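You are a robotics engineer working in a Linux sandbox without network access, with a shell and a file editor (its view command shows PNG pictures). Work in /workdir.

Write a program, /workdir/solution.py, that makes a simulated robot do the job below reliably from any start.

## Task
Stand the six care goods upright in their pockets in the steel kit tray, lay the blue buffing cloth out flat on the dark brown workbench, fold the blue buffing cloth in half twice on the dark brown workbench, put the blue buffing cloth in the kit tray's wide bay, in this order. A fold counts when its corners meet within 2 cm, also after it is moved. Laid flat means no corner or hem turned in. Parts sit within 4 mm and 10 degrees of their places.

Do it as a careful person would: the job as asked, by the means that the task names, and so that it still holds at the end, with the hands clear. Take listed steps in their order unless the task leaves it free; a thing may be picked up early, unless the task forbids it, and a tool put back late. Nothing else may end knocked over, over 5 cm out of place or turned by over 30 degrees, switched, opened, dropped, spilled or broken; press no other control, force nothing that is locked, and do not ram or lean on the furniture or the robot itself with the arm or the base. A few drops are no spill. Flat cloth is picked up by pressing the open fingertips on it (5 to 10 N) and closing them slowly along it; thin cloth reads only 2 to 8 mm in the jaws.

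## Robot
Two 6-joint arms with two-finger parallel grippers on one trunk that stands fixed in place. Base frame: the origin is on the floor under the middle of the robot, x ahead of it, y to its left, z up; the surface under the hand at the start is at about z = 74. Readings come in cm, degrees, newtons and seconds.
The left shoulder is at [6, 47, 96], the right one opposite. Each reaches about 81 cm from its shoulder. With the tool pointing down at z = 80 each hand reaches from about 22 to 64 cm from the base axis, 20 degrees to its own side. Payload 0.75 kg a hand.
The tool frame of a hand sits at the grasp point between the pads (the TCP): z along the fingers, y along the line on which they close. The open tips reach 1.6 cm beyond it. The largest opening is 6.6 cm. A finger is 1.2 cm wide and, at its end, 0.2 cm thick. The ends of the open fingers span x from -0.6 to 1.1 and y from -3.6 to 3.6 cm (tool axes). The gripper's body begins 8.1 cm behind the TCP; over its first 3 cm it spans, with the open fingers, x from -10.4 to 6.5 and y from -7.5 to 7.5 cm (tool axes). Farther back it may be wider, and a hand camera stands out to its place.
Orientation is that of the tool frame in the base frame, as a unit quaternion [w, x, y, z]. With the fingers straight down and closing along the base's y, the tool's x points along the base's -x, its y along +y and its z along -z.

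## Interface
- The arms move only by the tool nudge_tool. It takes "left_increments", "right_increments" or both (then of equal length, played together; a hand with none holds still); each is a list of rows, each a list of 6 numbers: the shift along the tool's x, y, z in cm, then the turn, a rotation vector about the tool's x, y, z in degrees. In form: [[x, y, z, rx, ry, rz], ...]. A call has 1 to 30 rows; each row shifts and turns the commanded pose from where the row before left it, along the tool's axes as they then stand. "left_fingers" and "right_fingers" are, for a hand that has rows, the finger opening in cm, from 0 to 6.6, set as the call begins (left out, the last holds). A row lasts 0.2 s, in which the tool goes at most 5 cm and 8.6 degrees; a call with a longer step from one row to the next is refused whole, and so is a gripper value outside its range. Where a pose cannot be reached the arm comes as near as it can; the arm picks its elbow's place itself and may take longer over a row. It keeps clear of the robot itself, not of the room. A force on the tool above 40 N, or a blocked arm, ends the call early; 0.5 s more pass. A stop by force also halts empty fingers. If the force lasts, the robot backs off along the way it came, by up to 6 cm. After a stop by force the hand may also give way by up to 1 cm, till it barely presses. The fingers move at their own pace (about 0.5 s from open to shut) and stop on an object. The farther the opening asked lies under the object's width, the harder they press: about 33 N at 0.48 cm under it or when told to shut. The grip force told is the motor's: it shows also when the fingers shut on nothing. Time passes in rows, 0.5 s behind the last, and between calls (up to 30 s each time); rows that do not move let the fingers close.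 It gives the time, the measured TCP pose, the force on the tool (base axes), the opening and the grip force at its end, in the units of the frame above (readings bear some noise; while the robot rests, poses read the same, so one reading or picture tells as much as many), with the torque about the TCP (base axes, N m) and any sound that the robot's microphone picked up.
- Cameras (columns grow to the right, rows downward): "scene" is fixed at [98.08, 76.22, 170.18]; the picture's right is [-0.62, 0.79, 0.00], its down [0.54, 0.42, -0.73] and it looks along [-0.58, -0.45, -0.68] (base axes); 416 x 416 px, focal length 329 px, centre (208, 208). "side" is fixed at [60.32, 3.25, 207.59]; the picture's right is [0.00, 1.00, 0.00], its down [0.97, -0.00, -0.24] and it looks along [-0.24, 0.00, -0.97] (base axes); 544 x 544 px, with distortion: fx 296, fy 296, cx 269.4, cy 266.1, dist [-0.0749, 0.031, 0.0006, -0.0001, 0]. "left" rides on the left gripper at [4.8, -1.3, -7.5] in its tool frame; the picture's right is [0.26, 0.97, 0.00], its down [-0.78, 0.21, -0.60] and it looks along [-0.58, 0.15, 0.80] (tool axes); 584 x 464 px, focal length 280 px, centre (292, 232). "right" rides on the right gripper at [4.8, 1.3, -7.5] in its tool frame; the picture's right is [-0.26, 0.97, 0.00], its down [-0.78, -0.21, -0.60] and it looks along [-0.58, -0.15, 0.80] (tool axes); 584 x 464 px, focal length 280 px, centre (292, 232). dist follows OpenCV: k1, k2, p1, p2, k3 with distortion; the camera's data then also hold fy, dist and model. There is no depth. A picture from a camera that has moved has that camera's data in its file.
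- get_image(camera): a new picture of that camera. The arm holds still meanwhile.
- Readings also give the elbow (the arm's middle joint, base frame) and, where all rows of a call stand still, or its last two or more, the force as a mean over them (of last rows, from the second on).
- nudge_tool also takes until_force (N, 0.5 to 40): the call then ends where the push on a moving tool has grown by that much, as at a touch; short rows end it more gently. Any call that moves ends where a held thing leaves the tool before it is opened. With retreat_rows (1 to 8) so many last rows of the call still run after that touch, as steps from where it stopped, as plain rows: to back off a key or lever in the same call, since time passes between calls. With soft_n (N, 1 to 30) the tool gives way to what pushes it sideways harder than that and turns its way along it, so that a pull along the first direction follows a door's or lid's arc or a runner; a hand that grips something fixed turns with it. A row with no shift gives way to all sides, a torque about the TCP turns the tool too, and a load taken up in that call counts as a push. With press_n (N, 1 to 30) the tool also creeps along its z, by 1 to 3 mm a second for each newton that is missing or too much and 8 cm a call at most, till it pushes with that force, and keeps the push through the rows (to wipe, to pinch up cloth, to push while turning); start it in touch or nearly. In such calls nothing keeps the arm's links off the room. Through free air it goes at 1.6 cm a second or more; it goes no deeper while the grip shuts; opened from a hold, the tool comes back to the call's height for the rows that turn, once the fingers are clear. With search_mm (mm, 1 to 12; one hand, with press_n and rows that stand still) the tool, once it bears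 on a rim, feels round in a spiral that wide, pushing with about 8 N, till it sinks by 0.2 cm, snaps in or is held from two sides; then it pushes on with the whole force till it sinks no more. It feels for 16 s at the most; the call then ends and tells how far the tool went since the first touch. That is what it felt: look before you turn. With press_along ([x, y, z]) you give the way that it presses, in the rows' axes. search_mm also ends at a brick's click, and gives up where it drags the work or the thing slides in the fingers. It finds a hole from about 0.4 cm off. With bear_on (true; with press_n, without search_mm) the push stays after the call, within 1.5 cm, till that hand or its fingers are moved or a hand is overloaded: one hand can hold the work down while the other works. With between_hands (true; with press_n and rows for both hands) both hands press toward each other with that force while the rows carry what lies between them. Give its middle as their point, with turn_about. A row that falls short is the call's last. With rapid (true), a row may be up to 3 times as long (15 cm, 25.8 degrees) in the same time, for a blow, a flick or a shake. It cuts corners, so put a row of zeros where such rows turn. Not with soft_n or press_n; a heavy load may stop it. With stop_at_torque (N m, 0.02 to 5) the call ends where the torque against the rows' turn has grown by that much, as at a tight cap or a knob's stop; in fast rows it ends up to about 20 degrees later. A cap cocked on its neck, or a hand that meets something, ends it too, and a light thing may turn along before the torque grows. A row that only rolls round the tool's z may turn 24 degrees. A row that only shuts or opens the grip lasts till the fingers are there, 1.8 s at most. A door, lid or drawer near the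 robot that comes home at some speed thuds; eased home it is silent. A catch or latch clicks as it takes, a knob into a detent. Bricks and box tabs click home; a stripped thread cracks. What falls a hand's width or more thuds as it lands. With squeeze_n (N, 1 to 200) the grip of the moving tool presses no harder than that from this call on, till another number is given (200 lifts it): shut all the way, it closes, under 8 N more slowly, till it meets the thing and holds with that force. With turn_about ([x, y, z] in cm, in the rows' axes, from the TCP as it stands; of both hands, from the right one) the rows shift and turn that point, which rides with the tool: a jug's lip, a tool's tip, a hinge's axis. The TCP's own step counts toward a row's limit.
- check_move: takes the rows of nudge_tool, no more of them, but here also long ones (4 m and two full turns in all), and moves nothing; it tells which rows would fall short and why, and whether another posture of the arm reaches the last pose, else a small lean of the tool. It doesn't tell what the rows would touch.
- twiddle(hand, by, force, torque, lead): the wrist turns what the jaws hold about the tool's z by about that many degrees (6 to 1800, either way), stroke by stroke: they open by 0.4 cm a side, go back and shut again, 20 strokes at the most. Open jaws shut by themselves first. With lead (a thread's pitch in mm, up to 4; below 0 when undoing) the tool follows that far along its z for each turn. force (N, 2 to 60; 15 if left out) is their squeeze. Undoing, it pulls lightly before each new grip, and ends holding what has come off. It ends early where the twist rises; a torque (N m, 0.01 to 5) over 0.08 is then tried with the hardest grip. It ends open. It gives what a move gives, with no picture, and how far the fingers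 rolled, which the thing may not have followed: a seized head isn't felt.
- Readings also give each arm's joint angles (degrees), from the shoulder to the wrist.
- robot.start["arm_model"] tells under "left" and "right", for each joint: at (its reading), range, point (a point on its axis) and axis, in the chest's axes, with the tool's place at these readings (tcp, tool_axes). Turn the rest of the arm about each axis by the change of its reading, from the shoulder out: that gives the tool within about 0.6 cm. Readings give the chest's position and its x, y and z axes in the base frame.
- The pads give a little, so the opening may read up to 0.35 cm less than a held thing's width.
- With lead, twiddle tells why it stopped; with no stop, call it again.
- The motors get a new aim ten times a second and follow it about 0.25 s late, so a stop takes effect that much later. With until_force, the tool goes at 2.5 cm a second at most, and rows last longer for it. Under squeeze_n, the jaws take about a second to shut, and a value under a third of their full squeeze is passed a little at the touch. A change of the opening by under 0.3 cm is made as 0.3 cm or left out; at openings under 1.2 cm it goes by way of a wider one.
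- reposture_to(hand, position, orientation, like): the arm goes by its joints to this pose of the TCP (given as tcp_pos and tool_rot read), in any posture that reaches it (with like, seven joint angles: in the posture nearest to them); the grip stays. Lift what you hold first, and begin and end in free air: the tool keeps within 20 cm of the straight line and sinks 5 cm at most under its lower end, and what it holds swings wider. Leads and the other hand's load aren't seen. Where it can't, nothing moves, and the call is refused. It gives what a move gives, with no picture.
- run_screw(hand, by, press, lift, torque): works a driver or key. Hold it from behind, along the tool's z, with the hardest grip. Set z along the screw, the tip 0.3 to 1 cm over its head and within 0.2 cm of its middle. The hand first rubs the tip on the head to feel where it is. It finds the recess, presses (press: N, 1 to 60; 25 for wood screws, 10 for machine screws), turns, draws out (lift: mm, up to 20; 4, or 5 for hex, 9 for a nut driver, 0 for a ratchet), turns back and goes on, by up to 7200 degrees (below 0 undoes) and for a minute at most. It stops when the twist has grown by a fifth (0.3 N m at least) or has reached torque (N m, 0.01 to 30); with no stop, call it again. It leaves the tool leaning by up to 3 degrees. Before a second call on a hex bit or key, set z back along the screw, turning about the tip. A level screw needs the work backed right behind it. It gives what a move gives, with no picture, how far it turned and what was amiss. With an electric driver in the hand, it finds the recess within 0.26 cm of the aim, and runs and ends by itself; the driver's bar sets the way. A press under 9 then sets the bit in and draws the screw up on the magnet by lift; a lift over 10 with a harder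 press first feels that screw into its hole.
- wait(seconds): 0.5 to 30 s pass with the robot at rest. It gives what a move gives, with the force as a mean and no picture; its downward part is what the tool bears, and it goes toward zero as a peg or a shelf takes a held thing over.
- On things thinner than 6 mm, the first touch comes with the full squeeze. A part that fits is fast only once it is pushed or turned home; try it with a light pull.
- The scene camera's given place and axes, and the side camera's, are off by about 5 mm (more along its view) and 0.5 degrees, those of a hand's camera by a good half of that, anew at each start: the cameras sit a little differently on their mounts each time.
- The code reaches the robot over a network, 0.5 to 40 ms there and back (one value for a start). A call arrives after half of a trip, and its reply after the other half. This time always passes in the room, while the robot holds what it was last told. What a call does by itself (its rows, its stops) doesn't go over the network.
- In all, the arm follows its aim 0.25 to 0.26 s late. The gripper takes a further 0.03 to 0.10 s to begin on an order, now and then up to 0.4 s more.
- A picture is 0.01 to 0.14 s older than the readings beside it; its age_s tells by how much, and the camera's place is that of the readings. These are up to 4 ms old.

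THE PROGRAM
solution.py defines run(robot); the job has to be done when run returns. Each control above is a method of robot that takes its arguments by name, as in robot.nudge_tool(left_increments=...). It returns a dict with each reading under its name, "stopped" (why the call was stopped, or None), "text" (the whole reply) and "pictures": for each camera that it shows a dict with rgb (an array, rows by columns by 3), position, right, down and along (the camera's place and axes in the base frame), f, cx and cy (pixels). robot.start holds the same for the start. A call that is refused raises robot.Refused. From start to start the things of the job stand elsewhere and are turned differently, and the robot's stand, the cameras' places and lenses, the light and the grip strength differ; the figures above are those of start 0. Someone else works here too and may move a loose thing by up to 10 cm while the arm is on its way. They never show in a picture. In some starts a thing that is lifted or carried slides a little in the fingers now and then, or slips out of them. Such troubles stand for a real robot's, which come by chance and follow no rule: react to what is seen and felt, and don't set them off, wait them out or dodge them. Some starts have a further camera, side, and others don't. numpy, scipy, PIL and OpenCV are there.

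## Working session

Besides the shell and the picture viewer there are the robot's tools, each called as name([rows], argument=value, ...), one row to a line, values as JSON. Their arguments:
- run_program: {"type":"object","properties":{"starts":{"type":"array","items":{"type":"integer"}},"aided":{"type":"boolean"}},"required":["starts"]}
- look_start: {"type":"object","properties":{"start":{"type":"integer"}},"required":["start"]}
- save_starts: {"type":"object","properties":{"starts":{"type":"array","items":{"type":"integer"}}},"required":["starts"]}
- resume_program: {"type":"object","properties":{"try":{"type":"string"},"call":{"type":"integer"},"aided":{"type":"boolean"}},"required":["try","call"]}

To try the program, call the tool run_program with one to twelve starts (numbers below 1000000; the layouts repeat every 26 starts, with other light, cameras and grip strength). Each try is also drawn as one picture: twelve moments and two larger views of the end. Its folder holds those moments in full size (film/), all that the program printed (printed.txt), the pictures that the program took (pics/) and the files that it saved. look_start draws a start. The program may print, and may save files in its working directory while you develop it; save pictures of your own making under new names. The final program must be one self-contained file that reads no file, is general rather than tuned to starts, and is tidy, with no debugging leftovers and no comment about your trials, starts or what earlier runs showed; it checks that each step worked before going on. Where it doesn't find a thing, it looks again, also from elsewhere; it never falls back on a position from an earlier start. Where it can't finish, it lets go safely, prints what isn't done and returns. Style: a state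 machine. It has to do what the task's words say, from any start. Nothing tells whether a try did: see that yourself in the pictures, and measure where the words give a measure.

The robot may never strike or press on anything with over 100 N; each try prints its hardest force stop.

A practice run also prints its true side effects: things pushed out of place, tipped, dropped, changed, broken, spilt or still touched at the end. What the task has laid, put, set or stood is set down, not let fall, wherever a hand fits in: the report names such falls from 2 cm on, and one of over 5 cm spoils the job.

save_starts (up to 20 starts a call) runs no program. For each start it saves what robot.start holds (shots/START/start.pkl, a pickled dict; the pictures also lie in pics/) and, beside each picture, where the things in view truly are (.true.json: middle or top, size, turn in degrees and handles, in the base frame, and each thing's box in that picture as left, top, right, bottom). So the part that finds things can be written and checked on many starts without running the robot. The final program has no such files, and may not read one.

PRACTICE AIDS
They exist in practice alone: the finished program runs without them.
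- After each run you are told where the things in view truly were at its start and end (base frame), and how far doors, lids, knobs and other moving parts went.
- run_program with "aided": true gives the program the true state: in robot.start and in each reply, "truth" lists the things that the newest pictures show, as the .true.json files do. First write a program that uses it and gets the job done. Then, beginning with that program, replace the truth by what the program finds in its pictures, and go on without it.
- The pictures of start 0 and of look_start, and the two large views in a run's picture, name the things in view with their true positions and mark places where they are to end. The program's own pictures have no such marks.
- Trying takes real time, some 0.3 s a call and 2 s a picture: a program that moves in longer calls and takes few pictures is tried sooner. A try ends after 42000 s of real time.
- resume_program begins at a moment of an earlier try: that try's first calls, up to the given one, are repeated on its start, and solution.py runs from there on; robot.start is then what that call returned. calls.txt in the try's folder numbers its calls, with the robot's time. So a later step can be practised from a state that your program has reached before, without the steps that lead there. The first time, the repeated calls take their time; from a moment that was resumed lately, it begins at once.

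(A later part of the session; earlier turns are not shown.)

```bash
cd /workdir && cat src/dev3.py && cat src/g_sheet.py
```

```text
import pickle, time
LOG=[]; OUT=open('out.txt','w'); T0=time.time(); WHY=collections.Counter()
np.set_printoptions(linewidth=200,suppress=True,precision=2,legacy='1.25')
class Spy:
    def __init__(s,r): s.r=r; s.start=r.start; s.Refused=r.Refused; s.clock=r.start.get('clock',0); s.truth=r.start.get('truth'); s.n=0; s.last=r.start; s.aided='truth' in r.start; SPY.append(s)
    def __getattr__(s,name):
        def call(**k):
            try: r=getattr(s.r,name)(**k)
            except s.Refused as e: P('REFUSED',name,str(e)[:200]); s.n+=1; raise
            s.n+=1; s.clock=r.get('clock',s.clock); s.truth=r.get('truth',s.truth); s.aided|='truth' in r
            if 'clock' in r: s.last=r
            extra={k:v for k,v in r.items() if k not in ('text','pictures','truth','stopped','clock','chest position','chest axes') and not k.startswith(('left_','right_')) and 'joints allow' not in k and 'stops so far' not in k}
            if extra and name!='get_image': P('EXTRA',name,str(extra)[:400])
            if r.get('stopped'): P('STOPPED',name,r['stopped'])
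            return r
        return call
V={}; SPY=[]; JOBS=[]; GAUGE=[np.zeros(3)]
def P(*a): print('[%d %.0fs]'%(SPY[0].n,SPY[0].clock),*a,file=OUT,flush=True)
def true(name): return [t for t in (SPY[0].truth or []) if name in t['name']]
def CLOTH(tag,grip=None):
    if not SPY[0].aided: return
    cams=JOBS[0].body.fixed_cameras
    if grip is not None: JOBS[0].body.look(grip.arm); LOG[-1]['tag']=tag; cams=[None]+cams
    if tag=='decide': cams=[None]+cams
    TRUTH.clear()
    for cam in cams:
        if cam: SPY[0].get_image(camera=cam)
        if true('blue'): break
    else: return P('TRUE',tag,'not seen')
    t=true('blue')[0]; tr=true('steel kit tray')
    if tr: GAUGE[0]=flat(JOBS[0].world.tray.p-tr[0]['centre'])
    c=np.array(t['own_corners'])+GAUGE[0]; d=np.sort(spatial.distance.pdist(c)); h=np.sort(spatial.distance.pdist(c[:,:2]))
    TRUTH[:]=[d,t]
    if tag in('down','FINAL','hang'):
        l=JOBS[0].world.tray.local(c); P('TRUE',tag,'x',(l[:,0]-BAY).round(1),'y',l[:,1].round(1),'z',(c[:,2]-FLOOR).round(1),'top',t['top_z'],'max %.1f'%d[-1])
    elif grip is None: P('TRUE',tag,'open',t['lies_open'],'top',t['top_z'],(c-BENCH*UP).round(1).tolist(),'gaps',d.round(1),'level %.1f'%h[-1])
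    else: P('TRUE',tag,'in',((c-grip.hem)@grip.inward).round(1),'side',((c-grip.hem)@grip.side).round(1),'z',(c[:,2]-BENCH).round(1),'top',t['top_z'],'max %.1f'%d[-1])
VIEWS=[]; TRUTH=[]; OPT=eval('dict(%s)'%open('/workdir/opts.txt').read())
def EXTRA(job,point,tag='bay',ds=(26,30,34),clear=87):
    a=job.left; qs=list(itertools.islice(a.viewpoints(point,ds,clear),24)); got=qs[:1]
    while qs and len(got)<3: got.append(max(qs,key=lambda q:min(norm(a.camera_at(q)[0].p-a.camera_at(g)[0].p) for g in got)))
    for q in got: job.body.travel(a,q,fingers=OPEN); job.body.look(a); LOG[-1]['tag']=tag
_decide=ClothJob.decide
def decide(s):
    r=_decide(s); P('VERDICT',r.__name__)
    if OPT.get('spots') and s.done>1:
        f,size=s.sheet.rectangle()
        if s.done==2:
            for a in s.arms:
                q=next(a.viewpoints(f.apply((0,a.sign*13,0.5)),(24,28,32),81),None); s.body.park(s.body.other(a))
                if q is not None: s.body.travel(a,q,fingers=OPEN); s.body.look(a); LOG[-1]['tag']='strip'
        else: s.body.park(s.right); EXTRA(s,f.p+UP,'quarter',(22,26,30),82)
    if TRUTH and OPT.get('gate'):
        d,t=TRUTH
        if r.__name__=='fold_again' and d[1]>2.3: P('GATE strip'); s.done=0; r=s.spread
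        if r.__name__=='stow' and d[-1]>3.2: P('GATE quarter'); s.done=0; r=s.pull
    return None if OPT.get('once') and r.__name__ in('spread','pull') and s.attempts['first fold'] else r
ClothJob.decide=decide
_add=Sheet.add
def add(s,v):
    if not s.sharpness.any(): VIEWS.clear()
    VIEWS.append(v); _add(s,v)
Sheet.add=add
def SHOW(job):
    sheet=job.sheet; im=np.zeros(BENCH_CHART.shape+(3,),np.uint8); best=np.zeros(BENCH_CHART.shape)
    for v in VIEWS:
        s=sharpness(v,CLOTH_POINTS); b=s>best; im[b]=sample(v.rgb,v.project(CLOTH_POINTS))[b]; best[b]=s[b]
    im=(255*(im/255.)**0.7).astype(np.uint8)
    for t in sheet.tips(): cv2.circle(im,tuple(np.round(BENCH_CHART.cells(t.place)).astype(int).tolist()),4,(255,0,0),1)
    im=cv2.getRectSubPix(im,(260,300),tuple(map(float,BENCH_CHART.cells(sheet.outline.mean(0))))).transpose(1,0,2)[::-1,::-1]
    cv2.imwrite('sheet_%04d.jpg'%SPY[0].n,np.ascontiguousarray(im[:,:,::-1])); P('  views',len(VIEWS))
_look=Body.look
def look(self,arm):
    v=_look(self,arm); v.n=SPY[0].n
    LOG.append(dict(n=SPY[0].n,side=arm.side,q=arm.q.copy(),pose=(v.pose.p,v.pose.R),mount=(arm.mount.p,arm.mount.R),opening=arm.opening,truth=SPY[0].truth,errors=arm.errors.copy(),tint=v.bench_tint))
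    return v
Body.look=look
def dump(**k): pickle.dump(dict(log=LOG,start={a:b for a,b in SPY[0].start.items() if a!='pictures'},**k),open('log.pkl','wb'))
def bare_view(v):
    for k in ('smooth','shade','tint','tint_bounds','rgb'): v.__dict__.pop(k,None)
    v.likenesses={}; return v
class Saver(pickle.Pickler):
    def persistent_id(s,o):
        if isinstance(o,type) and globals().get(o.__name__) is o and o.__module__==Pose.__module__: return ('cls',o.__name__)
        if isinstance(o,Spy): return ('robot',)
        if isinstance(o,Kind): return ('kind',o.name)
        if isinstance(o,np.ndarray) and o.shape[:2]==(464,584) and o.dtype==np.float32: return ('none',)
class Loader(pickle.Unpickler):
    def persistent_load(s,p): return None if p[0]=='none' else globals()[p[1]] if p[0]=='cls' else SPY[0] if p[0]=='robot' else KINDS[p[1]]
def mark(r): return [r['clock']]+list(r['left_tcp_pos'])+list(r['right_tcp_pos'])
def keep(job,state):
    import gzip
    with gzip.open('ck_%d.pkz'%SPY[0].n,'wb',1) as f:
        pickle.dump(dict(n=SPY[0].n,mark=mark(SPY[0].last),state=state),f); Saver(f).dump(job)
    P('KEPT',state)
def opener(f):
    import gzip
    return gzip.open(f,'rb') if f.endswith('z') else open(f,'rb')
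def revive():
    import glob
    m=np.array(mark(SPY[0].start)); best=[]
    for f in glob.glob('/workdir/runs/*/ck_*.pk?'):
        h=pickle.load(opener(f)); d=np.abs(np.array(h['mark'])-m); best.append((d[0]*0.05+d[1:].sum(),f))
    d,f=min(best,key=lambda b:(round(b[0],2),[-ord(c) for c in b[1]]))
    with opener(f) as fh: h=pickle.load(fh); job=Loader(fh).load()
    (job.world.__dict__).setdefault('cramped',[]); job.__dict__.setdefault('holds',[]); hasattr(job,'hands') and (job.hands.__dict__.setdefault('calibration',job.job.calibration), job.hands.__dict__.setdefault('blanks',{}), job.hands.__dict__.setdefault('pinches',{}), job.__dict__.setdefault('missed',False), job.__dict__.setdefault('swept',{}), job.sheet and job.sheet.__dict__.setdefault('height',0.2)); SPY[0].n=h['n']; P('REVIVED',f,'%.2f'%d,h['state']); job.body.note(SPY[0].start)
    if d>1.0:
        for arm in job.body.arms: job.body.synchronise(arm)
    return job,h['state']
KEEP={'chart_bench','fold_once','fold_again','stow','spread','groom','pull'}
def drive(job,state):
    while state:
        if state.__name__ in KEEP: keep(job,state.__name__)
        if state.__name__ in('spread','pull','turn_over') and time.time()-T0>OPT.get('real',1e9): return P('TIME')
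        if state.__name__=='choose' and (not OPT.get('goods',1) or OPT.get('goods')=='auto' and job.world.tray.p[1]>39): return
        if state.__name__ in OPT.get('stop',()): return
        WHY.clear(); t=time.time()
        try: state=state()
        except Exception as trouble:
            import traceback; P('TROUBLE',state.__name__,trouble if isinstance(trouble,Trouble) else 'Error '+traceback.format_exc()); state=job.recover(state)
        if WHY: P('  why',dict(WHY))
Machine.run=drive
def variant():
    L=open('/workdir/variants.txt').read().strip().split('\n'); open('/workdir/variants.txt','w').write('\n'.join(L[1:]+L[:1])); P('VARIANT',L[0]); return eval('dict(%s)'%L[0])
def main(robot):
    if robot.start['clock']<1:
        job=Job(robot); JOBS.append(job); job.run(job.wake); state='finish'
    else:
        job,state=revive(); JOBS.append(job); V.update(variant())
        for k in V:
            if k.isupper() and len(k)>1: setattr(FaceGrip,k,V[k])
    if isinstance(job,Job):
        job=ClothJob(job); state='chart_bench'
    job.run(getattr(job,V.get('state',state))); g=job.job; g.run(g.survey); g.run(g.withdraw); P('END',job.done,g.undone(),dict(job.attempts))
def run(robot):
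    robot=Spy(robot)
    try: main(robot)
    except Exception:
        import traceback; P(traceback.format_exc()); print('EXC')
    P('real',time.time()-T0)
    dump()


# ---------------------------------------------------------------- seeing the cloth

LENGTH, WIDTH, CELL, LINE = 38.8, 29.3, 4.85, 0.8
QUARTER = vec(15.5, 20.5)
CLOTH_POINTS = BENCH_CHART.points(BENCH + 0.2)


def over(values, limit):
    return np.maximum(values - limit, 0)


def angle_between(a, b):
    return np.degrees(np.arccos(np.clip(a @ b, -1, 1)))


def on_bench(point):
    return vec(point[0], point[1], BENCH)


def disk(radius):
    size = 2 * int(round(radius / BENCH_CHART.cell)) + 1
    return cv2.getStructuringElement(cv2.MORPH_ELLIPSE, (size, size))


def sharpness(view, points, steepest=0.68):
    """How well a view shows points on the bench: 0 where it does not, or only at a slant."""
    distance = np.linalg.norm(points - view.pose.p, axis=-1)
    steep = (view.pose.p[2] - points[..., 2]) / distance
    return np.where(view.shows(view.project(points)) & (steep > steepest), steep ** 3 / distance, 0)


def cloth_chart(view, points):
    """How much each cell of the bench's chart looks like the cloth, blue or white amid blue, in a view. Glare takes the blue out of white."""
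    tint = view.tint - view.bench_tint.astype(np.float32)
    blueness = tint[..., 1] - tint[..., 0] + 0.15 * np.clip((view.smooth[..., 1] - 225) / 25, 0, 1)
    blue_or_white = np.clip(np.minimum((blueness + 0.3 * tint[..., 2] - 0.42) / 0.3, (blueness - 0.12) / 0.1) + 0.5, 0, 1)
    pixels = view.project(points)
    blue = cv2.morphologyEx((sample(view.likeness("blue"), pixels) > 0.5).astype(np.uint8), cv2.MORPH_OPEN, disk(0.2))
    return sample(blue_or_white, pixels) * cv2.dilate(blue, disk(1.4))


def paleness(view, points):
    """How far from blue a view shows the points."""
    return sample(view.tint[..., 0] - view.tint[..., 1], view.project(points))


def weave_chart(pale):
    """For each cell, a complex number whose angle is four times the heading of the cloth's white lines there."""
    pale = cv2.GaussianBlur(pale, (0, 0), 1.2)
    slope = np.gradient(pale, axis=1) + 1j * np.gradient(pale, axis=0)
    return ndimage.uniform_filter(slope ** 4 / (np.abs(slope) ** 2 + 1e-9), 7)


def white_line(view, point, across):
    """How far across from a point a view shows the white line that runs by it, or None."""
    steps = np.arange(-2.3, 2.31, 0.1)
    points = point + 0.2 * UP + steps[:, None, None] * across + np.arange(-1.6, 1.7, 0.2)[:, None] * np.cross(UP, across)
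    pale = np.median(paleness(view, points), axis=1)
    peak = over(pale, (pale.max() + np.median(pale)) / 2) * (np.abs(steps - steps[pale.argmax()]) < 0.7)
    P('  line %.2f at %.2f' % (pale.max() - np.median(pale), peak @ steps / (peak.sum() + 1e-9)))
    return peak @ steps / peak.sum() if peak.max() > 0.08 else None


Tip = collections.namedtuple("Tip", "place legs flaw")


class Sheet:
    """The cloth as views show it at some height above the bench, each place taken from the view that shows it best."""

    def __init__(self, world, views=(), height=0.2):
        self.bench, self.height = world.surface(), height
        self.likeness, self.pale, self.sharpness = np.zeros((3, *BENCH_CHART.shape), np.float32)
        self.mask, self.weave = np.zeros(BENCH_CHART.shape, np.uint8), np.zeros(BENCH_CHART.shape, complex)
        self.area, self.outline, self.depth = 0.0, None, None
        for view in views:
            self.add(view)

    def add(self, view):
        points = BENCH_CHART.points(BENCH + self.height)
        pale, shown = paleness(view, points), sharpness(view, points)
        better = shown > self.sharpness
        for chart, seen in ((self.likeness, cloth_chart(view, points)), (self.pale, pale), (self.weave, weave_chart(pale)), (self.sharpness, shown)):
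            chart[better] = seen[better]
        mask = cv2.morphologyEx((cv2.GaussianBlur(self.likeness, (0, 0), 0.7) > 0.5).astype(np.uint8), cv2.MORPH_OPEN, disk(0.4))
        pieces, count = ndimage.label(mask)
        sizes = ndimage.sum(self.bench, pieces, range(1, count + 1)) * BENCH_CHART.cell ** 2
        if count and sizes.max() > 8:
            self.mask = ndimage.binary_fill_holes(pieces == 1 + sizes.argmax()).astype(np.uint8)
            contour = cv2.findContours(self.mask, cv2.RETR_EXTERNAL, cv2.CHAIN_APPROX_NONE)[0][0][:, 0]
            self.outline = np.column_stack([BENCH_CHART.places(contour), np.full(len(contour), BENCH)])
            self.area = self.mask.sum() * BENCH_CHART.cell ** 2
            self.depth = distance_chart(self.mask == 0) - distance_chart(self.mask == 1)

    def unseen(self):
        """Points to which the cloth may go on beyond what the views show."""
        return CLOTH_POINTS[(cv2.dilate(self.mask, disk(1.0)) > 0) & (self.sharpness == 0)]

    def rectangle(self):
        """The least rectangle round the cloth: a frame with y along its long side, toward the left, and its size."""
        (x, y), size, angle = cv2.minAreaRect(self.outline[:, :2].astype(np.float32))
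        return Pose(vec(x, y, BENCH), about_z(wrap(angle + 90 * (size[0] > size[1]), 180))), np.sort(size)

    def corner(self, far, left):
        """Where the cloth's edges meet at a corner of its rectangle, given by signs, and how far it stays from there."""
        frame, size = self.rectangle()
        points = frame.local(self.outline)[:, :2] * (far, left)
        gaps = np.linalg.norm(points - size / 2, axis=1)
        corner = np.percentile(points[gaps < gaps.min() + 4.5], 85, axis=0)
        return frame.apply(np.append(corner * (far, left), 0)), np.linalg.norm(points - corner, axis=1).min()

    def hems_meet(self, far, left):
        """The same by the hems well away from that corner, which may be turned in."""
        frame, size = self.rectangle()
        points = size / 2 - frame.local(self.outline)[:, :2] * (far, left)
        corner = [np.median(points[np.argsort(np.abs(points[:, 1 - i] - 10) + points[:, i] / 4)[:30], i]) for i in (0, 1)]
        return frame.apply(np.append((size / 2 - corner) * (far, left), 0)), np.linalg.norm(points - corner, axis=1).min()

    def strays(self, size, corner):
        """How far at the most the outline strays from a rectangle of that size: by its corners' places, their cuts, and its dents."""
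        signs = np.array([(1, 1), (1, -1), (-1, -1), (-1, 1)])
        corners, cuts = map(np.array, zip(*[corner(*sign) for sign in signs]))
        seen, ideal = (points @ (1, 1j) for points in (corners[:, :2], signs * (size + 0.6) / 2))
        fitted = seen.mean() + ideal * np.exp(1j * np.angle(np.vdot(ideal, seen - seen.mean())))
        edges = np.linspace(corners, np.roll(corners, 1, axis=0), 60).reshape(-1, 3)
        uncut = (spatial.distance.cdist(edges, corners) > 2 * cuts).all(1)
        return vec(np.abs(seen - fitted).max(), cuts.max(), (-on_chart(self.depth, edges) * uncut).max())

    def turned_in(self, corner, ways):
        """Where the white lines put the flat cloth's corner, whose hems run these ways, and how much of it is missing."""
        steps, band = np.arange(0.5, 1.5, 0.02) * CELL, np.arange(1.2, 1.81, 0.05) * CELL
        for way, across in (ways, ways[::-1], ways):
            pale = np.median(sample(self.pale, BENCH_CHART.cells(corner + steps[:, None, None] * way + band[:, None] * across)), axis=1)
            corner = corner + way * np.angle(over(pale, np.median(pale)) ** 2 @ np.exp(2j * np.pi * steps / CELL)) / (2 * np.pi) * CELL
        points = (self.outline - corner) @ ways.T
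        hems = [points[np.abs(points[:, 1 - i] - 1.5 * CELL) < 1.5, i].min(initial=CELL) for i in (0, 1)]
        return corner, max((points - np.clip(hems, -LINE / 2, LINE / 2)).sum(1).min() / np.sqrt(2), max(hems) - LINE / 2)

    def middle_line(self, axis):
        """How far along an axis of its rectangle the flat cloth's middle line lies off its true middle: away from the one hem that is white."""
        (frame, size), whiteness = self.rectangle(), []
        for side in (-1, 1):
            steps = side * (size[axis] / 2 + np.arange(-2.6, 0.6, 0.1))
            cells = BENCH_CHART.cells(frame.p + steps[:, None, None] * frame.R[:, axis] + np.arange(-11, 12, 0.5)[:, None] * frame.R[:, 1 - axis])
            cloth, pale = sample(self.likeness, cells), sample(self.pale, cells)
            whiteness.append(np.median((cloth ** 2 * (pale - pale.min(0))).sum(0)))
        P('  phase %.1f,%.1f' % tuple(whiteness))
        return LINE / 2 * (1 if whiteness[0] > whiteness[1] else -1)

    def across_weave(self, place, way):
        """How far a direction is from following the white lines round a place, from 0 to 1."""
        points = place + box_points(*[np.arange(-6, 6.1, 0.4)] * 2, (0,))
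        weave = on_chart(self.weave, points) * (on_chart(self.depth, points) > 0.8)
        return (abs(weave.sum()) - (weave.sum() * np.exp(-4j * np.radians(heading(way)))).real) / (2 * np.abs(weave).sum() + 1e-3)

    def cut(self, start, way, across):
        """Along a band from `start`, 1.2 to 3.8 cm to one side: the steps from where it meets the cloth on, and its paleness at each."""
        steps = np.arange(-4, 14, 0.1)
        cells = BENCH_CHART.cells(start + steps[:, None, None] * way + np.arange(1.2, 3.9, 0.2)[:, None] * across)
        cloth, pale = (np.median(sample(chart, cells), axis=1) for chart in (self.likeness, self.pale))
        edge = np.cumsum(0.5 - cloth[steps < 6]).argmax() + 1
        return steps[edge:], pale[edge:]

    def creased_on_line(self, corner, way, across):
        """Whether a crease lies on a white line near a corner, so that no line shows just inside it."""
        pale = self.cut(corner, way, across)[1][:32]
        P('  crease', ''.join('%d' % np.clip((x - pale.min()) * 12, 0, 9) for x in pale))
        return (pale - np.minimum.accumulate(pale)).max() < 0.15

    def layer_corners(self, corner, inward, side):
        """Near a folded cloth's open corner: where its outline has that corner, and where, by the white lines, its top layer has."""
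        ways, edges, lines = np.array([inward, -side]), np.zeros(2), np.zeros(2)
        for i in (0, 1, 0):
            steps, pale = self.cut(corner + edges[1 - i] * ways[1 - i], ways[i], ways[1 - i])
            edges[i], window = steps[0] + 0.2, np.abs(steps - steps[0] - CELL) < CELL / 2
            wave = over(pale[window], np.median(pale[window])) @ np.exp(2j * np.pi * (steps[window] - edges[i]) / CELL)
            lines[i] = edges[i] + wrap(np.angle(wave) / (2 * np.pi) * CELL - 1.4, CELL) + 1.4
        P('  layers', edges, lines)
        return [corner + edges @ ways, corner + lines @ ways]

    def flap_at(self, corner, inward, side):
        """Whether white shows within the top layer's corner cell, as it does where that corner is folded over."""
        steps = np.arange(1.1, 3.3, 0.1)
        pale = sample(self.pale, BENCH_CHART.cells(corner + steps[:, None, None] * inward - steps[:, None] * side))
        P('  flap %.2f' % (ndimage.uniform_filter(pale, 5).max() - np.median(pale)))
        return ndimage.uniform_filter(pale, 5).max() - np.median(pale) > 0.35

    def tips(self):
        """The outline's convex corners, each with the directions of its two legs and how unlike a true corner it is."""
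        ring = np.vstack([self.outline, self.outline[:1]])
        run = np.append(0, np.cumsum(np.linalg.norm(np.diff(ring, axis=0), axis=1)))
        steps = np.arange(0, run[-1], 0.2)
        at = lambda shift: np.column_stack([np.interp(steps + shift, run, ring[:, i], period=run[-1]) for i in range(3)])
        bulge = on_chart(self.depth, (at(-2.5) + at(2.5)) / 2) > 0
        bulge = bulge * np.linalg.norm((at(-2.5) + at(2.5)) / 2 - at(0), axis=1)
        found = np.flatnonzero((bulge == ndimage.maximum_filter1d(bulge, 21, mode="wrap")) & (bulge > 0.6))
        legs = [[unit(at(5 * side)[i] - at(side)[i]) for side in (-1, 1)] for i in found]
        return [Tip(at(0)[i], pair, min(abs(angle_between(*pair) - 90) / 30, 1) + min(over(1.35, bulge[i]) / 0.5, 1))
                for i, pair in zip(found, legs)]

    def alignment(self, start, end, parts=4):
        """How well the white lines on the cloth's side of a line follow it, from -1 to 1: they do along a hem that lies on top."""
        inward = unit(np.cross(end - start, UP))
        inward *= np.sign(inward @ (self.outline.mean(0) - start))
        points = np.linspace(start, end, 160)[:, None] + np.arange(0, 6, 0.25)[:, None] * inward
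        weave = (on_chart(self.weave, points) * (on_chart(self.depth, points) > 1.2)).reshape(parts, -1)
        return np.mean((weave.sum(1) * np.exp(-4j * np.radians(heading(end - start)))).real / (np.abs(weave).sum(1) + 1e-3))

    def true_corners(self):
        """The places of the outline's tips, those first that are square and lie along the white lines."""
        doubt = lambda tip: tip.flaw - sum(self.alignment(tip.place, tip.place + 9 * leg, 1) for leg in tip.legs)
        return [tip.place for tip in sorted(self.tips(), key=doubt)]

    def offset(self, view, point, radius):
        """How far from where it was charted a closer view shows the cloth round a point, or None if it differs."""
        likeness, shown = cloth_chart(view, CLOTH_POINTS), sharpness(view, CLOTH_POINTS, 0.4)
        column, row = np.round(BENCH_CHART.cells(point)).astype(int)
        half, reach = int(radius / BENCH_CHART.cell), 20
        around = lambda chart, size: cv2.getRectSubPix(np.float32(chart), (2 * size + 1,) * 2, (float(column), float(row)))
        weight = around(shown > 0, half) * disk(half * BENCH_CHART.cell)
        misfit = cv2.matchTemplate(around(self.likeness, half + reach), around(likeness, half), cv2.TM_SQDIFF, mask=weight)
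        shifts = np.stack(np.meshgrid(*[np.arange(-reach, reach + 1)] * 2), -1) * BENCH_CHART.cell
        misfit = misfit * BENCH_CHART.cell ** 2 + 0.3 * np.linalg.norm(shifts, axis=2)
        share = np.exp((misfit.min() - misfit) / 0.3)
        shift = (shifts * share[..., None]).sum((0, 1)) / share.sum()
        cloth = (around(likeness, half) * weight).sum() * BENCH_CHART.cell ** 2
        P('  offset', -shift, 'misfit %.1f cloth %.0f' % (misfit.min(), cloth))
        return flat(-shift) if misfit.min() < 2 + radius and norm(shift) < 3.6 and cloth > 6 else None
```

```bash
cd /workdir && grep -h "TRUE groomed" runs/18[0-2]_*/out.txt | cut -c1-190; cat cz.py | head -30
```

```text
[848 1422s] TRUE groomed open 1.0 top 75.4 [[57.3, 12.3, 0.1], [28.7, 11.3, 0.7], [29.0, -27.6, 0.2], [57.2, -26.6, 1.4]] gaps [28.2 28.6 38.9 38.9 47.4 48.9] level 48.9
[1240 2108s] TRUE groomed open 0.93 top 75.3 [[27.4, 8.2, 0.3], [53.4, 5.5, 0.1], [54.3, -30.7, 0.1], [25.8, -30.6, 0.1]] gaps [26.1 28.5 36.2 38.8 45.4 47.3] level 47.3
[790 1232s] TRUE groomed open 0.95 top 75.5 [[69.0, -20.5, 0.1], [45.0, -34.5, 1.5], [25.0, -3.0, 0.2], [49.2, 13.2, 0.1]] gaps [27.8 29.1 37.3 39.1 47.4 47.9] level 47.9
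[1020 1463s] TRUE groomed open 0.95 top 75.5 [[50.0, 15.7, 1.3], [25.6, 2.9, 0.1], [42.9, -32.2, 0.8], [67.4, -18.1, 1.3]] gaps [27.6 28.3 38.  39.1 46.8 48.4] level 48.4
[1095 1612s] TRUE groomed open 0.96 top 75.4 [[53.8, 14.2, 0.7], [27.0, 4.7, 0.1], [39.3, -32.5, 0.3], [65.4, -21.8, 0.5]] gaps [28.2 28.4 37.8 39.2 46.7 48.9] level 48.9
[1364 2091s] TRUE groomed open 0.97 top 75.3 [[27.7, 9.8, 0.1], [55.6, 14.8, 0.8], [62.1, -23.8, 0.1], [33.9, -28.7, 0.1]] gaps [28.4 28.6 39.  39.1 48.1 48.6] level 48.6
[1126 1590s] TRUE groomed open 1.0 top 75.6 [[49.9, 12.5, 1.0], [21.9, 4.3, 1.4], [33.0, -33.2, 0.1], [60.3, -24.4, 1.6]] gaps [28.7 29.2 38.3 39.1 47.9 48.7] level 48.7
[515 750s] TRUE groomed open 0.98 top 75.2 [[54.7, 12.2, 0.3], [27.7, 3.3, 0.1], [38.5, -33.7, 0.1], [65.3, -24.6, 0.1]] gaps [28.3 28.4 38.3 38.5 46.8 48.7] level 48.7
[989 1562s] TRUE groomed open 0.99 top 75.4 [[30.0, -35.3, 0.4], [57.4, -28.2, 1.4], [50.6, 9.3, 0.1], [21.8, 3.2, 0.1]] gaps [28.3 29.4 38.1 39.4 47.5 49.1] level 49.1
[1106 1767s] TRUE groomed open 0.98 top 75.5 [[28.7, -35.7, 0.5], [56.2, -28.7, 1.5], [49.9, 8.5, 1.1], [21.4, 3.1, 0.6]] gaps [28.4 29.  37.7 39.5 47.1 49. ] level 49.0
[1255 2044s] TRUE groomed open 0.99 top 75.5 [[28.7, -35.3, 1.0], [56.0, -29.0, 1.5], [49.9, 8.4, 0.1], [21.2, 3.2, 0.4]] gaps [28.  29.2 37.9 39.2 47.4 48.6] level 48.6
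[838 1269s] TRUE groomed open 0.96 top 75.5 [[61.4, -23.9, 0.4], [33.1, -28.2, 0.3], [26.2, 9.4, 1.5], [54.6, 13.4, 1.2]] gaps [28.6 28.7 37.9 38.2 46.8 48.5] level 48.5
[458 709s] TRUE groomed open 0.97 top 75.2 [[28.1, 6.5, 0.3], [56.9, 4.9, 0.2], [55.5, -33.9, 0.1], [27.3, -31.7, 1.2]] gaps [28.3 28.8 38.2 38.8 47.1 48.8] level 48.8
[482 756s] TRUE groomed open 0.97 top 75.2 [[28.1, 6.5, 0.3], [56.9, 4.9, 0.2], [55.5, -33.9, 0.1], [27.3, -31.7, 1.2]] gaps [28.3 28.8 38.2 38.8 47.1 48.8] level 48.8
[506 807s] TRUE groomed open 0.97 top 75.2 [[28.1, 6.5, 0.3], [56.9, 4.9, 0.2], [55.5, -33.9, 0.1], [27.3, -31.7, 1.2]] gaps [28.3 28.8 38.2 38.8 47.1 48.8] level 48.8
[530 858s] TRUE groomed open 0.97 top 75.2 [[28.1, 6.5, 0.3], [56.9, 4.9, 0.2], [55.5, -33.9, 0.1], [27.3, -31.7, 1.2]] gaps [28.3 28.8 38.2 38.8 47.1 48.8] level 48.8
[554 914s] TRUE groomed open 0.97 top 75.2 [[28.1, 6.5, 0.3], [56.9, 4.9, 0.2], [55.5, -33.9, 0.1], [27.3, -31.7, 1.2]] gaps [28.3 28.8 38.2 38.8 47.1 48.8] level 48.8
[576 959s] TRUE groomed open 0.97 top 75.2 [[28.1, 6.5, 0.3], [56.9, 4.9, 0.2], [55.5, -33.9, 0.1], [27.3, -31.7, 1.2]] gaps [28.3 28.8 38.2 38.8 47.1 48.8] level 48.8
[600 1016s] TRUE groomed open 0.97 top 75.2 [[28.1, 6.5, 0.3], [56.9, 4.9, 0.2], [55.5, -33.9, 0.1], [27.3, -31.7, 1.2]] gaps [28.3 28.8 38.2 38.8 47.1 48.8] level 48.8
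[624 1063s] TRUE groomed open 0.97 top 75.2 [[28.1, 6.5, 0.3], [56.9, 4.9, 0.2], [55.5, -33.9, 0.1], [27.3, -31.7, 1.2]] gaps [28.3 28.8 38.2 38.8 47.1 48.8] level 48.8
[648 1119s] TRUE groomed open 0.97 top 75.2 [[28.1, 6.5, 0.3], [56.9, 4.9, 0.2], [55.5, -33.9, 0.1], [27.3, -31.7, 1.2]] gaps [28.3 28.8 38.2 38.8 47.1 48.8] level 48.8
[672 1176s] TRUE groomed open 0.97 top 75.2 [[28.1, 6.5, 0.3], [56.9, 4.9, 0.2], [55.5, -33.9, 0.1], [27.3, -31.7, 1.2]] gaps [28.3 28.8 38.2 38.8 47.1 48.8] level 48.8
[692 1225s] TRUE groomed open 0.97 top 75.2 [[28.1, 6.5, 0.3], [56.9, 4.9, 0.2], [55.5, -33.9, 0.1], [27.3, -31.7, 1.2]] gaps [28.3 28.8 38.2 38.8 47.1 48.8] level 48.8
[1225 2183s] TRUE groomed open 0.97 top 75.4 [[19.8, 0.2, 0.1], [47.3, 5.1, 1.4], [56.9, -31.5, 0.1], [29.0, -36.8, 1.3]] gaps [28.  28.4 37.9 38.1 45.7 48.8] level 48.8
[581 849s] TRUE groomed open 0.99 top 75.5 [[26.5, 17.4, 0.1], [55.8, 15.2, 0.4], [53.6, -23.7, 0.2], [24.5, -21.8, 1.5]] gaps [29.2 29.4 39.  39.3 48.5 49.2] level 49.2
import sys,glob,re,numpy as np
from numpy import array
for r in sys.argv[1:]:
  for d in sorted(glob.glob('runs/%s_*'%r)):
    out=[]; held=(); c=None
    for l in open(d+'/out.txt',errors='ignore'):
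        m=re.match(r'\[(\d+) .*TRUE decide open (\S+) top (\S+) (\[\[.*\]\])',l)
        if m:
            c=np.array(eval(m[4]))
            if float(m[2])>0.85 and held is not None:
                a,b=c[1]-c[0],c[3]-c[0]; out.append('%s%d:'%('+-'[int(a[0]*b[1]-a[1]*b[0]<0)],100*float(m[2]))+','.join('%d%s'%(10*c[i,2],'h'*(i in held)) for i in range(4)))
            elif held is not None and out and out[-1]!='.': out.append('.')
            held=None
        m=re.match(r'\[(\d+) \d+s\]  plan \[(.*?)\] \[(.*?)\]',l)
        if m and c is not None: held=[int(np.argmin(np.linalg.norm(c[:,:2]-array(m[i].split(),float),axis=1))) for i in(2,3)]
    print(d[5:].replace('start',''),' '.join(out))
```

```bash
cd /workdir && cat src/i_lay.py
```

```text
# ---------------------------------------------------------------- where and how to lay the cloth

def slant(arm, points, ahead=None):
    """Roughly the sine of the lean with which a hand reaches points on the bench, leaning outward or along `ahead`."""
    reach = points[..., :2] - arm.shoulder[:2]
    distance = np.linalg.norm(reach, axis=-1)
    along = distance if ahead is None else np.abs((reach * ahead[..., :2]).sum(-1))
    spare = 55.0 ** 2 - distance ** 2 + along ** 2
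    return np.maximum(along - np.sqrt(np.abs(spare)) * np.sign(spare), 0) / 21.6


class Berths:
    """The places and headings at which a shape might be laid on the bench, each with its cost.

    In a berth's frame y runs along the shape, to the left, and the hands lay it along x, moving the `way` given by a sign."""

    def __init__(self, world, depth, length, hang, yaw=0.0):
        grid = np.meshgrid(np.arange(28, 62, 1.5), np.arange(-40, 36, 1.5), yaw + np.arange(-36, 37, 6.0), (1, -1), (7.5, 4.0))
        self.x, self.y, self.yaw, self.way, self.drag = (values.ravel() for values in grid)
        self.world, self.depth, self.hang = world, depth, hang
        self.ahead = np.column_stack([np.cos(np.radians(self.yaw)), np.sin(np.radians(self.yaw))])
        self.left = self.ahead[:, ::-1] * (-1, 1)
        self.end = self.way * (depth / 2 - 1.6)
        self.start = self.end - self.way * (hang + self.drag)
        self.cost = ((self.yaw - yaw) / 40) ** 2 + (7.5 - self.drag) / 3
        across = np.linspace(-length / 2, length / 2, 9)
        room = np.min([on_chart(world.room, self.at(x, y)) for x in np.linspace(-depth / 2, depth / 2, 5) for y in across], 0)
        self.cost += 0.4 * over(4.0, room) ** 2 + 1e3 * (room < 0.8)
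        self.keep_clear([self.start - 2 * self.way], across, 2.0)
        for place in world.cramped:
            self.cost += 2 * np.exp(-(np.hypot(self.x - place[0], self.y - place[1]) / 4) ** 2)

    def at(self, x, y):
        return np.column_stack([self.x, self.y]) + self.ahead * np.reshape(x, (-1, 1)) + self.left * np.reshape(y, (-1, 1))

    def keep_clear(self, xs, ys, margin):
        """Charge for points that come near to what stands on the bench."""
        gap = np.min([on_chart(self.world.to_any, self.at(x, y)) for x in xs for y in ys], 0)
        self.cost += 0.5 * over(margin + 1.5, gap) ** 2 + 1e3 * (gap < margin - 1.5)

    def mind_bin(self, x, y):
        """Charge for a hand at a point whose body may come near to the bin."""
        self.cost += 0.25 * over(12.5, on_chart(self.world.to_bin, self.at(x, y))) ** 2

    def reach(self, arm, x, y, weight, ahead=None):
        """The cost of a hand's coming to a point."""
        points = self.at(x, y)
        sine = slant(arm, points, ahead)
        near = over(25.5, points[:, 0]) + over(26, np.linalg.norm(points - arm.shoulder[:2], axis=1))
        return weight * sine ** 2 + 100 * over(sine, 0.72) + near * min(weight, 4) / 4

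    def carried_by(self, arms, span, weight):
        for arm in arms:
            y = arm.sign * span / 2
            self.cost += self.reach(arm, self.start, y, 1.0) + self.reach(arm, self.end, y, weight)
            self.mind_bin(self.end, y)

    def best(self, cost=0.0, count=14):
        """The cheapest berths that differ from each other."""
        cost = self.cost + cost
        for _ in range(count):
            i = cost.argmin()
            if cost[i] > 200:
                return
            frame = Pose(vec(self.x[i], self.y[i], BENCH), about_z(self.yaw[i]))
            yield Lay(frame, self.way[i], self.start[i], self.end[i], self.hang, cost[i])
            near = np.hypot(self.x - self.x[i], self.y - self.y[i]) + np.abs(self.yaw - self.yaw[i]) / 4 < 2.9
            cost = np.where(near & (self.way == self.way[i]), np.inf, cost)


class Lay(collections.namedtuple("Lay", "frame way start end hang cost")):
    """The hanging cloth is lowered along a slope, so that its lower edge lands first and trails."""

    SHARES = (0.1, 0.25, 0.5, 0.75, 0.9, 1.0)

    def station(self, carry, x, height, span):
        spin = wrap(heading(self.frame.R[:, 1] if len(carry.arms) > 1 else self.way * self.frame.R[:, 0]) - heading(carry.line))
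        return vec(*self.frame.apply((x, 0, height)), spin, span)

    def lifting(self, carry, span):
        start = self.station(carry, self.start, self.hang + 3.5, span)
        between = carry.station + (start - carry.station) * vec(0.25, 0.25, 0.7, 0.25, 0.0)
        return [carry.station + vec(0, 0, 4, 0, 0), between, start]

    def lowering(self, carry, span):
        return [self.station(carry, self.start + share * (self.end - self.start), 1.2 + (self.hang - 1.2) * (1 - share ** 1.3), span)
                for share in self.SHARES]

    def ironing(self, carry, span):
        """For each hand, the pinch with which it lands, sweeping its corner out, and the one at which its parted fingers end."""
        strokes, ahead = [], self.way * self.frame.R[:, 0]
        station = self.lowering(carry, span)[-2]
        for held, tip in zip(carry.pinches, carry.tips(station)):
            outward, onward = (unit(tip - station[:3]), 2.3 * ahead) if len(carry.arms) > 1 else (ahead, 0)
            for roll in (0, 7, 14):
                landed = Pinch(held.world, held.arm, tip - SWEEP * outward + onward, held.yaw + station[3], roll=roll)
                parted = landed.shifted(SWEEP * outward + landed.sideways(outward) * SPREAD / 2 + 2.2 * ahead)
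                if landed.joints is not None and parted.joints is not None:
                    break
            strokes.append((landed, parted))
        return strokes


def pinches_near(world, sheet, arm, place, hem):
    """The best few pinches near a place on the outline that have both fingertips on the cloth, with their costs.

    Fingers that close along the `hem` leave the least of it to turn over, and along the weave they hold best."""
    centres = place + box_points(*[np.arange(-8, 8, 0.25)] * 2, (0,))
    distances, found = np.linalg.norm(centres - place, axis=1), {90: [], -90: []}
    for askew in np.arange(-90, 90, 22.5):
        closing = about_z(askew) @ hem
        inside = np.min([on_chart(sheet.depth, centres + side * closing) for side in (-SPREAD / 2 - 0.7, 0, SPREAD / 2 + 0.7)], 0)
        far = distances + 100 * (inside < 1.1)
        awkward = far.min() / 2 + abs(askew) / 60 + 2.2 * sheet.across_weave(place, closing)
        for facing in found:
            pinch = Pinch(world, arm, centres[far.argmin()], heading(closing) + facing)
            found[facing].append((pinch.cost + awkward, pinch))
    cost = lambda entry: entry[0]
    return sorted([entry for own in found.values() for entry in sorted(own, key=cost)[:2] if cost(entry) < 50], key=cost)


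def pinch_pairs(options, count=8):
    """The best pairs of pinches, from two lists with costs, at which the arms keep clear of each other."""
    pairs = sorted(itertools.product(*options), key=lambda pair: pair[0][0] + pair[1][0])
    apart = lambda a, b: min(arms_apart({a.arm: first, b.arm: second}) for first, second in
                             ((a.joints, b.joints), (a.lookout_joints, b.joints), (a.joints, b.lookout_joints)))
    return itertools.islice(((a, b) for (_, a), (_, b) in pairs if apart(a, b) > 2.5), count)


def continuous(pinches):
    """Whether a hand can slide from each of the pinches on to the next."""
    return all(pinch.joints is not None for pinch in pinches) and np.abs(np.diff([pinch.joints for pinch in pinches], axis=0)).max() < 8


def folding_pinches(world, arm, middle, frame):
    """The pinches, with their costs, that a hand can make at the middle of the flat cloth's short hem."""
    for inset in (2.0, 2.8, 1.4):
        pinches = [Pinch(world, arm, middle - inset * arm.sign * frame.R[:, 1], heading(frame.R[:, 0]) + facing, 25.0) for facing in (-90, 90)]
        if any(np.isfinite(pinch.cost) for pinch in pinches):
            break
    return [(pinch.cost, pinch) for pinch in pinches if np.isfinite(pinch.cost)]


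def long_hems(sheet, shunned):
    """Pairs of the outline's tips that may end a long hem that lies on top, with how doubtful each is, the likeliest first."""
    found = []
    for a, b in itertools.combinations(sheet.tips(), 2):
        flaws = [tip.flaw + min(min(angle_between(leg, unit(other.place - tip.place)) for leg in tip.legs) / 30, 1)
                 for tip, other in ((a, b), (b, a))]
        shortfall = LENGTH - norm(a.place - b.place)
        doubt = 0.6 * sum(flaws) + min(flaws) + max((shortfall / 4.5) ** 2, -shortfall) + 6 * (1 - sheet.alignment(a.place, b.place))
        repeated = shunned is not None and norm((a.place + b.place) / 2 - shunned) < 8
        found.append((doubt + 3 * repeated, a.place, b.place))
    return sorted(found, key=lambda entry: entry[0])


def far_ends(sheet):
    """The two points of the outline that are the farthest apart."""
    distances = spatial.distance.cdist(sheet.outline, sheet.outline)
    return [sheet.outline[i] for i in np.unravel_index(distances.argmax(), distances.shape)]


Spreading = collections.namedtuple("Spreading", "ends carry lay least most turned")


def plan_spreading(world, arms, sheet, ends, is_hem, turn_over=False):
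    """How to take the cloth at two ends, stretch it and lay it down again, or None.

    Held by a diagonal, its other two corners then show. Held by a long hem it lies flat, if it keeps the same face up;
    if it is turned over, the held hem stays folded back."""
    berths = Berths(world, WIDTH, LENGTH, 26.0) if is_hem else Berths(world, 23.5, 47.0, 22.0)
    berths.carried_by(arms, 31.5 if is_hem else 39.0, 3.0)
    if is_hem:
        berths.cost += sum(berths.reach(arm, 0, arm.sign * 17.4, 6.0, berths.left) for arm in arms)
        berths.mind_bin(0, -17.4)
    else:
        berths.cost += np.min([berths.reach(arm, -berths.way * 9.5, arm.sign * 5, 4.0) for arm in arms], 0)
    foldable = lambda lay: not is_hem or all(folding_pinches(world, arm, lay.frame.apply((0, arm.sign * y, 0)), lay.frame)
                                             for arm in arms for y in (LENGTH / 2 - 1, LENGTH / 2 + 1))
    for ends in sorted((ends, ends[::-1]), key=lambda pair: sum(norm(end - arm.shoulder) ** 2 for end, arm in zip(pair, arms))):
        hem = unit(ends[0] - ends[1])
        leading = np.sign((ends[0] - sheet.outline.mean(0)) @ np.cross(hem, UP)) * (-1 if turn_over else 1)
        for pinches in pinch_pairs([pinches_near(world, sheet, arm, end, hem) for arm, end in zip(arms, ends)]):
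            carry = Carry(pinches)
            least, most = (carry.station[4] - 5.0, LENGTH - 5.5) if is_hem else (max(carry.station[4] - 5.0, 24.0), 43.0)
            lays = berths.best(1e3 * (berths.way != leading), 40) if is_hem else berths.best(7.0 * (berths.way < 0), 16)
            for lay in itertools.islice(filter(foldable, lays), 12):
                if all(pinch.joints is not None for stroke in lay.ironing(carry, most - 3) for pinch in stroke if is_hem) \
                        and all(carry.passable(world, lay.lifting(carry, least) + lay.lowering(carry, span)) for span in (least, most)):
                    return Spreading(ends, carry, lay, least, most, turn_over)
    return None


class Drawing:
    """Plans how one hand draws the cloth out long across the bench."""

    def __init__(self, world, arms):
        self.world, self.arms = world, arms
        self.berths = berths = Berths(world, 40.0, 22.0, 35.0, 90.0)
        berths.cost += sum(berths.reach(arm, 19 * arm.sign, 0, 4.0) for arm in arms)
        berths.mind_bin(-19, 0)

    def lay_for(self, carry):
        berths, arm = self.berths, carry.arms[0]
        cost = berths.reach(arm, berths.start, 0, 1.0) + berths.reach(arm, berths.end, 0, 6.0, berths.left)
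        spin = wrap(berths.yaw + 90 * (berths.way - 1) - heading(carry.line))
        return next((lay for lay in berths.best(cost + np.abs(spin) / 120, 8)
                     if carry.passable(self.world, high_lifting(carry, lay) + lay.lowering(carry, 0))), None)

    def hold_for(self, sheet, places):
        """The first of the places near which a hand can take the cloth, and the carry that does; or None."""
        for place in places:
            near = sheet.outline[np.linalg.norm(sheet.outline - place, axis=1) < 10]
            inward = unit((near - place).sum(0) + sheet.outline.mean(0) - place + vec(0.01, 0, 0))
            for arm in sorted(self.arms, key=lambda arm: norm(place - arm.shoulder)):
                for _, pinch in pinches_near(self.world, sheet, arm, place, inward)[:3]:
                    carry = Carry([pinch], pinch.point + 20 * inward)
                    if self.lay_for(carry):
                        return place, carry
        return None


def high_lifting(carry, lay):
    """Stations that lift the cloth straight up before they take it anywhere."""
    start = lay.station(carry, lay.start, lay.hang + 3, 0)
    return [vec(*carry.station[:2], BENCH + lay.hang + 8, 0, 0), start + vec(0, 0, 5, 0, 0), start]


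def face_grips(world, arms, corner, inward, side, sizes, askews):
    """The face grips at a corner that the first of the arms has reach and room for, each with its joints when it is in."""
    arm = arms[0]
    for askew, stroker, facing in itertools.product(askews, arms, (90 * arm.sign, -90 * arm.sign)):
        grip = FaceGrip(world, arm, stroker, corner, inward, side, *sizes, facing, askew)
        joints = grip.joints_when_in()
        if joints is not None:
            yield grip, joints


def folding_over(grip, corner):
    """The poses that roll a strip's gripped end over and draw it onto the corner at the other end, and those that leave it.

    The hand stays so low that the cloth to either side of it stands up instead of flopping over."""
    along = unit(corner - grip.corner)
    side = unit(grip.side - along * (grip.side @ along))
    half = norm(corner - grip.corner) / 2
    crease, run = corner - grip.inset * side - half * along, half - grip.depth + V.get("over", 0.2)
    stations = ((-0.9, 3.6, 38), (-0.76, 5.2, 5), (-0.46, 5.5, -25), (0, 5.0, -22), (0.44, 4.7, -22), (0.82, 3.7, -22), (0.97, 2.6, -27), (1, 1.2, -40))
    beyond = crease + (run + 3.3) * along
    return ([grip.pose(crease + share * run * along + height * UP, roll) for share, height, roll in stations],
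            [grip.pose(beyond + 2.8 * UP, -28), grip.pose(beyond + 10 * UP, -10)])


def plan_second_fold(world, arm, corners, side):
    """The grip with which the right hand folds a strip from one open corner onto the other, or None."""
    for grip, joints in face_grips(world, [arm], corners[0], unit(corners[1] - corners[0]), side, (7.6, V.get("depth2", 1.7), V.get("span2", 3.3)), (0, 10, -10)):
        if passage(world, joints, [[pose] for pose in itertools.chain([grip.shut()], *folding_over(grip, corners[1]))]):
            return grip
    return None


def plan_first_fold(world, arms, sheet):
    """How to take the flat cloth by the middles of its short hems and lay it down as a strip, or None.

    A corner with one white hem curls most readily. The half that has it on the right goes beneath, so that it ends on top, in view."""
    left, right = arms
    frame = sheet.rectangle()[0]
    middles = [(sheet.corner(1, arm.sign)[0] + sheet.corner(-1, arm.sign)[0]) / 2 for arm in arms]
    options = [folding_pinches(world, arm, middle, frame) for arm, middle in zip(arms, middles)]
    berths = Berths(world, WIDTH / 2, LENGTH, 14.5)
    berths.carried_by(arms, LENGTH - 4, 6.0)
    end, hem = LENGTH / 2, -berths.way * WIDTH / 4
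    wrist = lambda arm, x, y: np.linalg.norm(berths.at(x, y) - arm.shoulder[:2], axis=1)
    berths.cost += 0.15 * over(wrist(right, 0, end + 8.5), 55.5) ** 2 + 0.15 * over(wrist(right, 0, -end - 17), 53) ** 2
    berths.cost += 0.05 * over(wrist(left, hem * 0.3, end + 13), 52) ** 2 + berths.reach(left, hem * 0.3, end - 1.4, 3.0, berths.left)
    berths.cost += 3 * (berths.drag < 7)
    way = V.get('way') or np.sign(sheet.middle_line(0) * sheet.middle_line(1))
    for sign, offset in ((1, 0.3 * hem), (-1, 0 * hem)):
        berths.keep_clear([offset + x for x in (-6.5, 2, 10.4)], (sign * (end + 10), sign * (end + 15.5)), 1.5)
    for way, plan_on, pinches in itertools.product((way, -way), (plan_stowing_cloth, plan_dragging), pinch_pairs(options, 2)):
        carry = Carry(pinches)
        for lay in berths.best(1e3 * (berths.way != way), 20):
            side = -lay.way * lay.frame.R[:, 0]
            corners = [lay.frame.apply((0, y, 0)) + side * WIDTH / 4 for y in (-end, end)]
            span = carry.station[4]
            if carry.passable(world, lay.lifting(carry, span) + lay.lowering(carry, span)) \
                    and plan_second_fold(world, right, corners, side) \
                    and plan_on(world, arms, corners[1], -lay.frame.R[:, 1], side):
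                return middles, carry, lay
    return None


Stowing = collections.namedtuple("Stowing", "spin carrying laying leaving")


def stowing(grip, way, roll):
    """The poses that carry the folded cloth to the tray's bay, lay it in and leave it.

    The far end lands first and trails. At the last the hand swerves, so that the loose corners trail too and cannot tuck under."""
    tray = grip.world.tray
    spin = wrap(heading(way * tray.R[:, 1]) - heading(grip.inward))
    inward, side = about_z(spin) @ grip.inward, about_z(spin) @ grip.side
    hem = tray.apply((BAY, 0, FLOOR)) - 8.7 * inward + (7.3 - grip.inset) * side
    at = lambda behind, aside, height, lean=roll: grip.pose(hem + (grip.depth + behind) * inward + aside * side + height * UP, lean, spin)
    stations = ((21, -3.6, 21), (19, -3.0, 18.7), (15, -1.6, 15.5), (11, -0.2, 12), (6.5, 1.4, 8.3), (3, 2.1, 5), (1.2, 1.5, 3.2), (0.3, 0.6, 2), (0, 0, 1.3))
    high = grip.hem + 30 * UP + 8 * grip.way
    across = flat(at(*stations[0]).apply(FINGERTIP) - high)
    carrying = [grip.pose(grip.hem + 6 * UP + 4 * grip.way, 45), grip.pose(grip.hem + 15 * UP + 7 * grip.way, 35)]
    carrying += [grip.pose(high + share * across, 35, share * spin) for share in np.linspace(0, 1, 7)]
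    return Stowing(spin, carrying, [at(*station) for station in stations], [at(-1.5, 0, 3), at(-2.6, 0, 5.5, 0.8 * roll), at(-2.6, 0, 12, 0.3 * roll)])


def plan_stowing_cloth(world, arms, corner, inward, side, inset=5.5):
    """The left hand's grip on the folded cloth and how it takes it to the bay, or None."""
    for grip, joints in face_grips(world, arms, corner, inward, side, (inset, V.get('depth4', 2.1), 2.6), (0, 12)):
        for roll, way in itertools.product((35, 27, 19), sorted((1, -1), key=lambda way: -way * world.tray.R[:, 1] @ inward)):
            plan = stowing(grip, way, roll)
            if passage(world, joints, [[pose] for pose in [grip.shut()] + plan.carrying + plan.laying + plan.leaving], 0.1, 1.4):
                P('  way', way, 'roll', roll)
                return grip, plan
    return None


def plan_dragging(world, arms, corner, inward, side):
    """How a hand, bearing on the folded cloth's middle, slides it to where it can be taken: the pinches on the way, or None."""
    arm_of = lambda along, across: along * QUARTER[1] / 2 * inward + across * QUARTER[0] / 2 * side
    middle, (left, right) = corner + arm_of(1, -1), arms
    berths = Berths(world, *QUARTER, 0.0)
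    turns = wrap(berths.yaw - 90 - heading(inward))
    wrist = np.linalg.norm(berths.at(0, QUARTER[1] / 2 + 14) - left.shoulder[:2], axis=1)
    berths.keep_clear((-9, 0, 9), QUARTER[1] / 2 + vec(10, 15.5), 2.0)
    cost = 0.1 * over(wrist, 50) ** 2 + 0.1 * over(30, wrist) ** 2 + berths.reach(right, 0, -3, 6.0) + 1e3 * (berths.way < 0)
    for lay in berths.best(cost + np.hypot(berths.x - middle[0], berths.y - middle[1]) / 10 + np.abs(turns) / 60, 20):
        shift, spin = lay.frame.p - middle, wrap(heading(-lay.frame.R[:, 1]) - heading(inward))
        shares = np.linspace(0, 1, int(max(norm(shift), abs(spin) / 6)) + 3)
        swept = [middle + share * shift + about_z(share * spin) @ arm_of(*signs) for share in shares for signs in itertools.product((-1, 0, 1), repeat=2)]
        room = on_chart(world.room, np.array(swept))
        if room.min() >= min(room[:9].min(), 1.0) - 0.4 \
                and plan_stowing_cloth(world, arms, lay.frame.p + about_z(spin) @ (corner - middle), about_z(spin) @ inward, about_z(spin) @ side):
            for arm, yaw in itertools.product((right, left), heading(inward) + vec(0, 180, 90, -90)):
                pinches = [Pinch(world, arm, middle + share * shift, yaw + share * spin) for share in shares]
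                if continuous(pinches) and np.isfinite(pinches[0].cost):
                    return pinches
    return None
```

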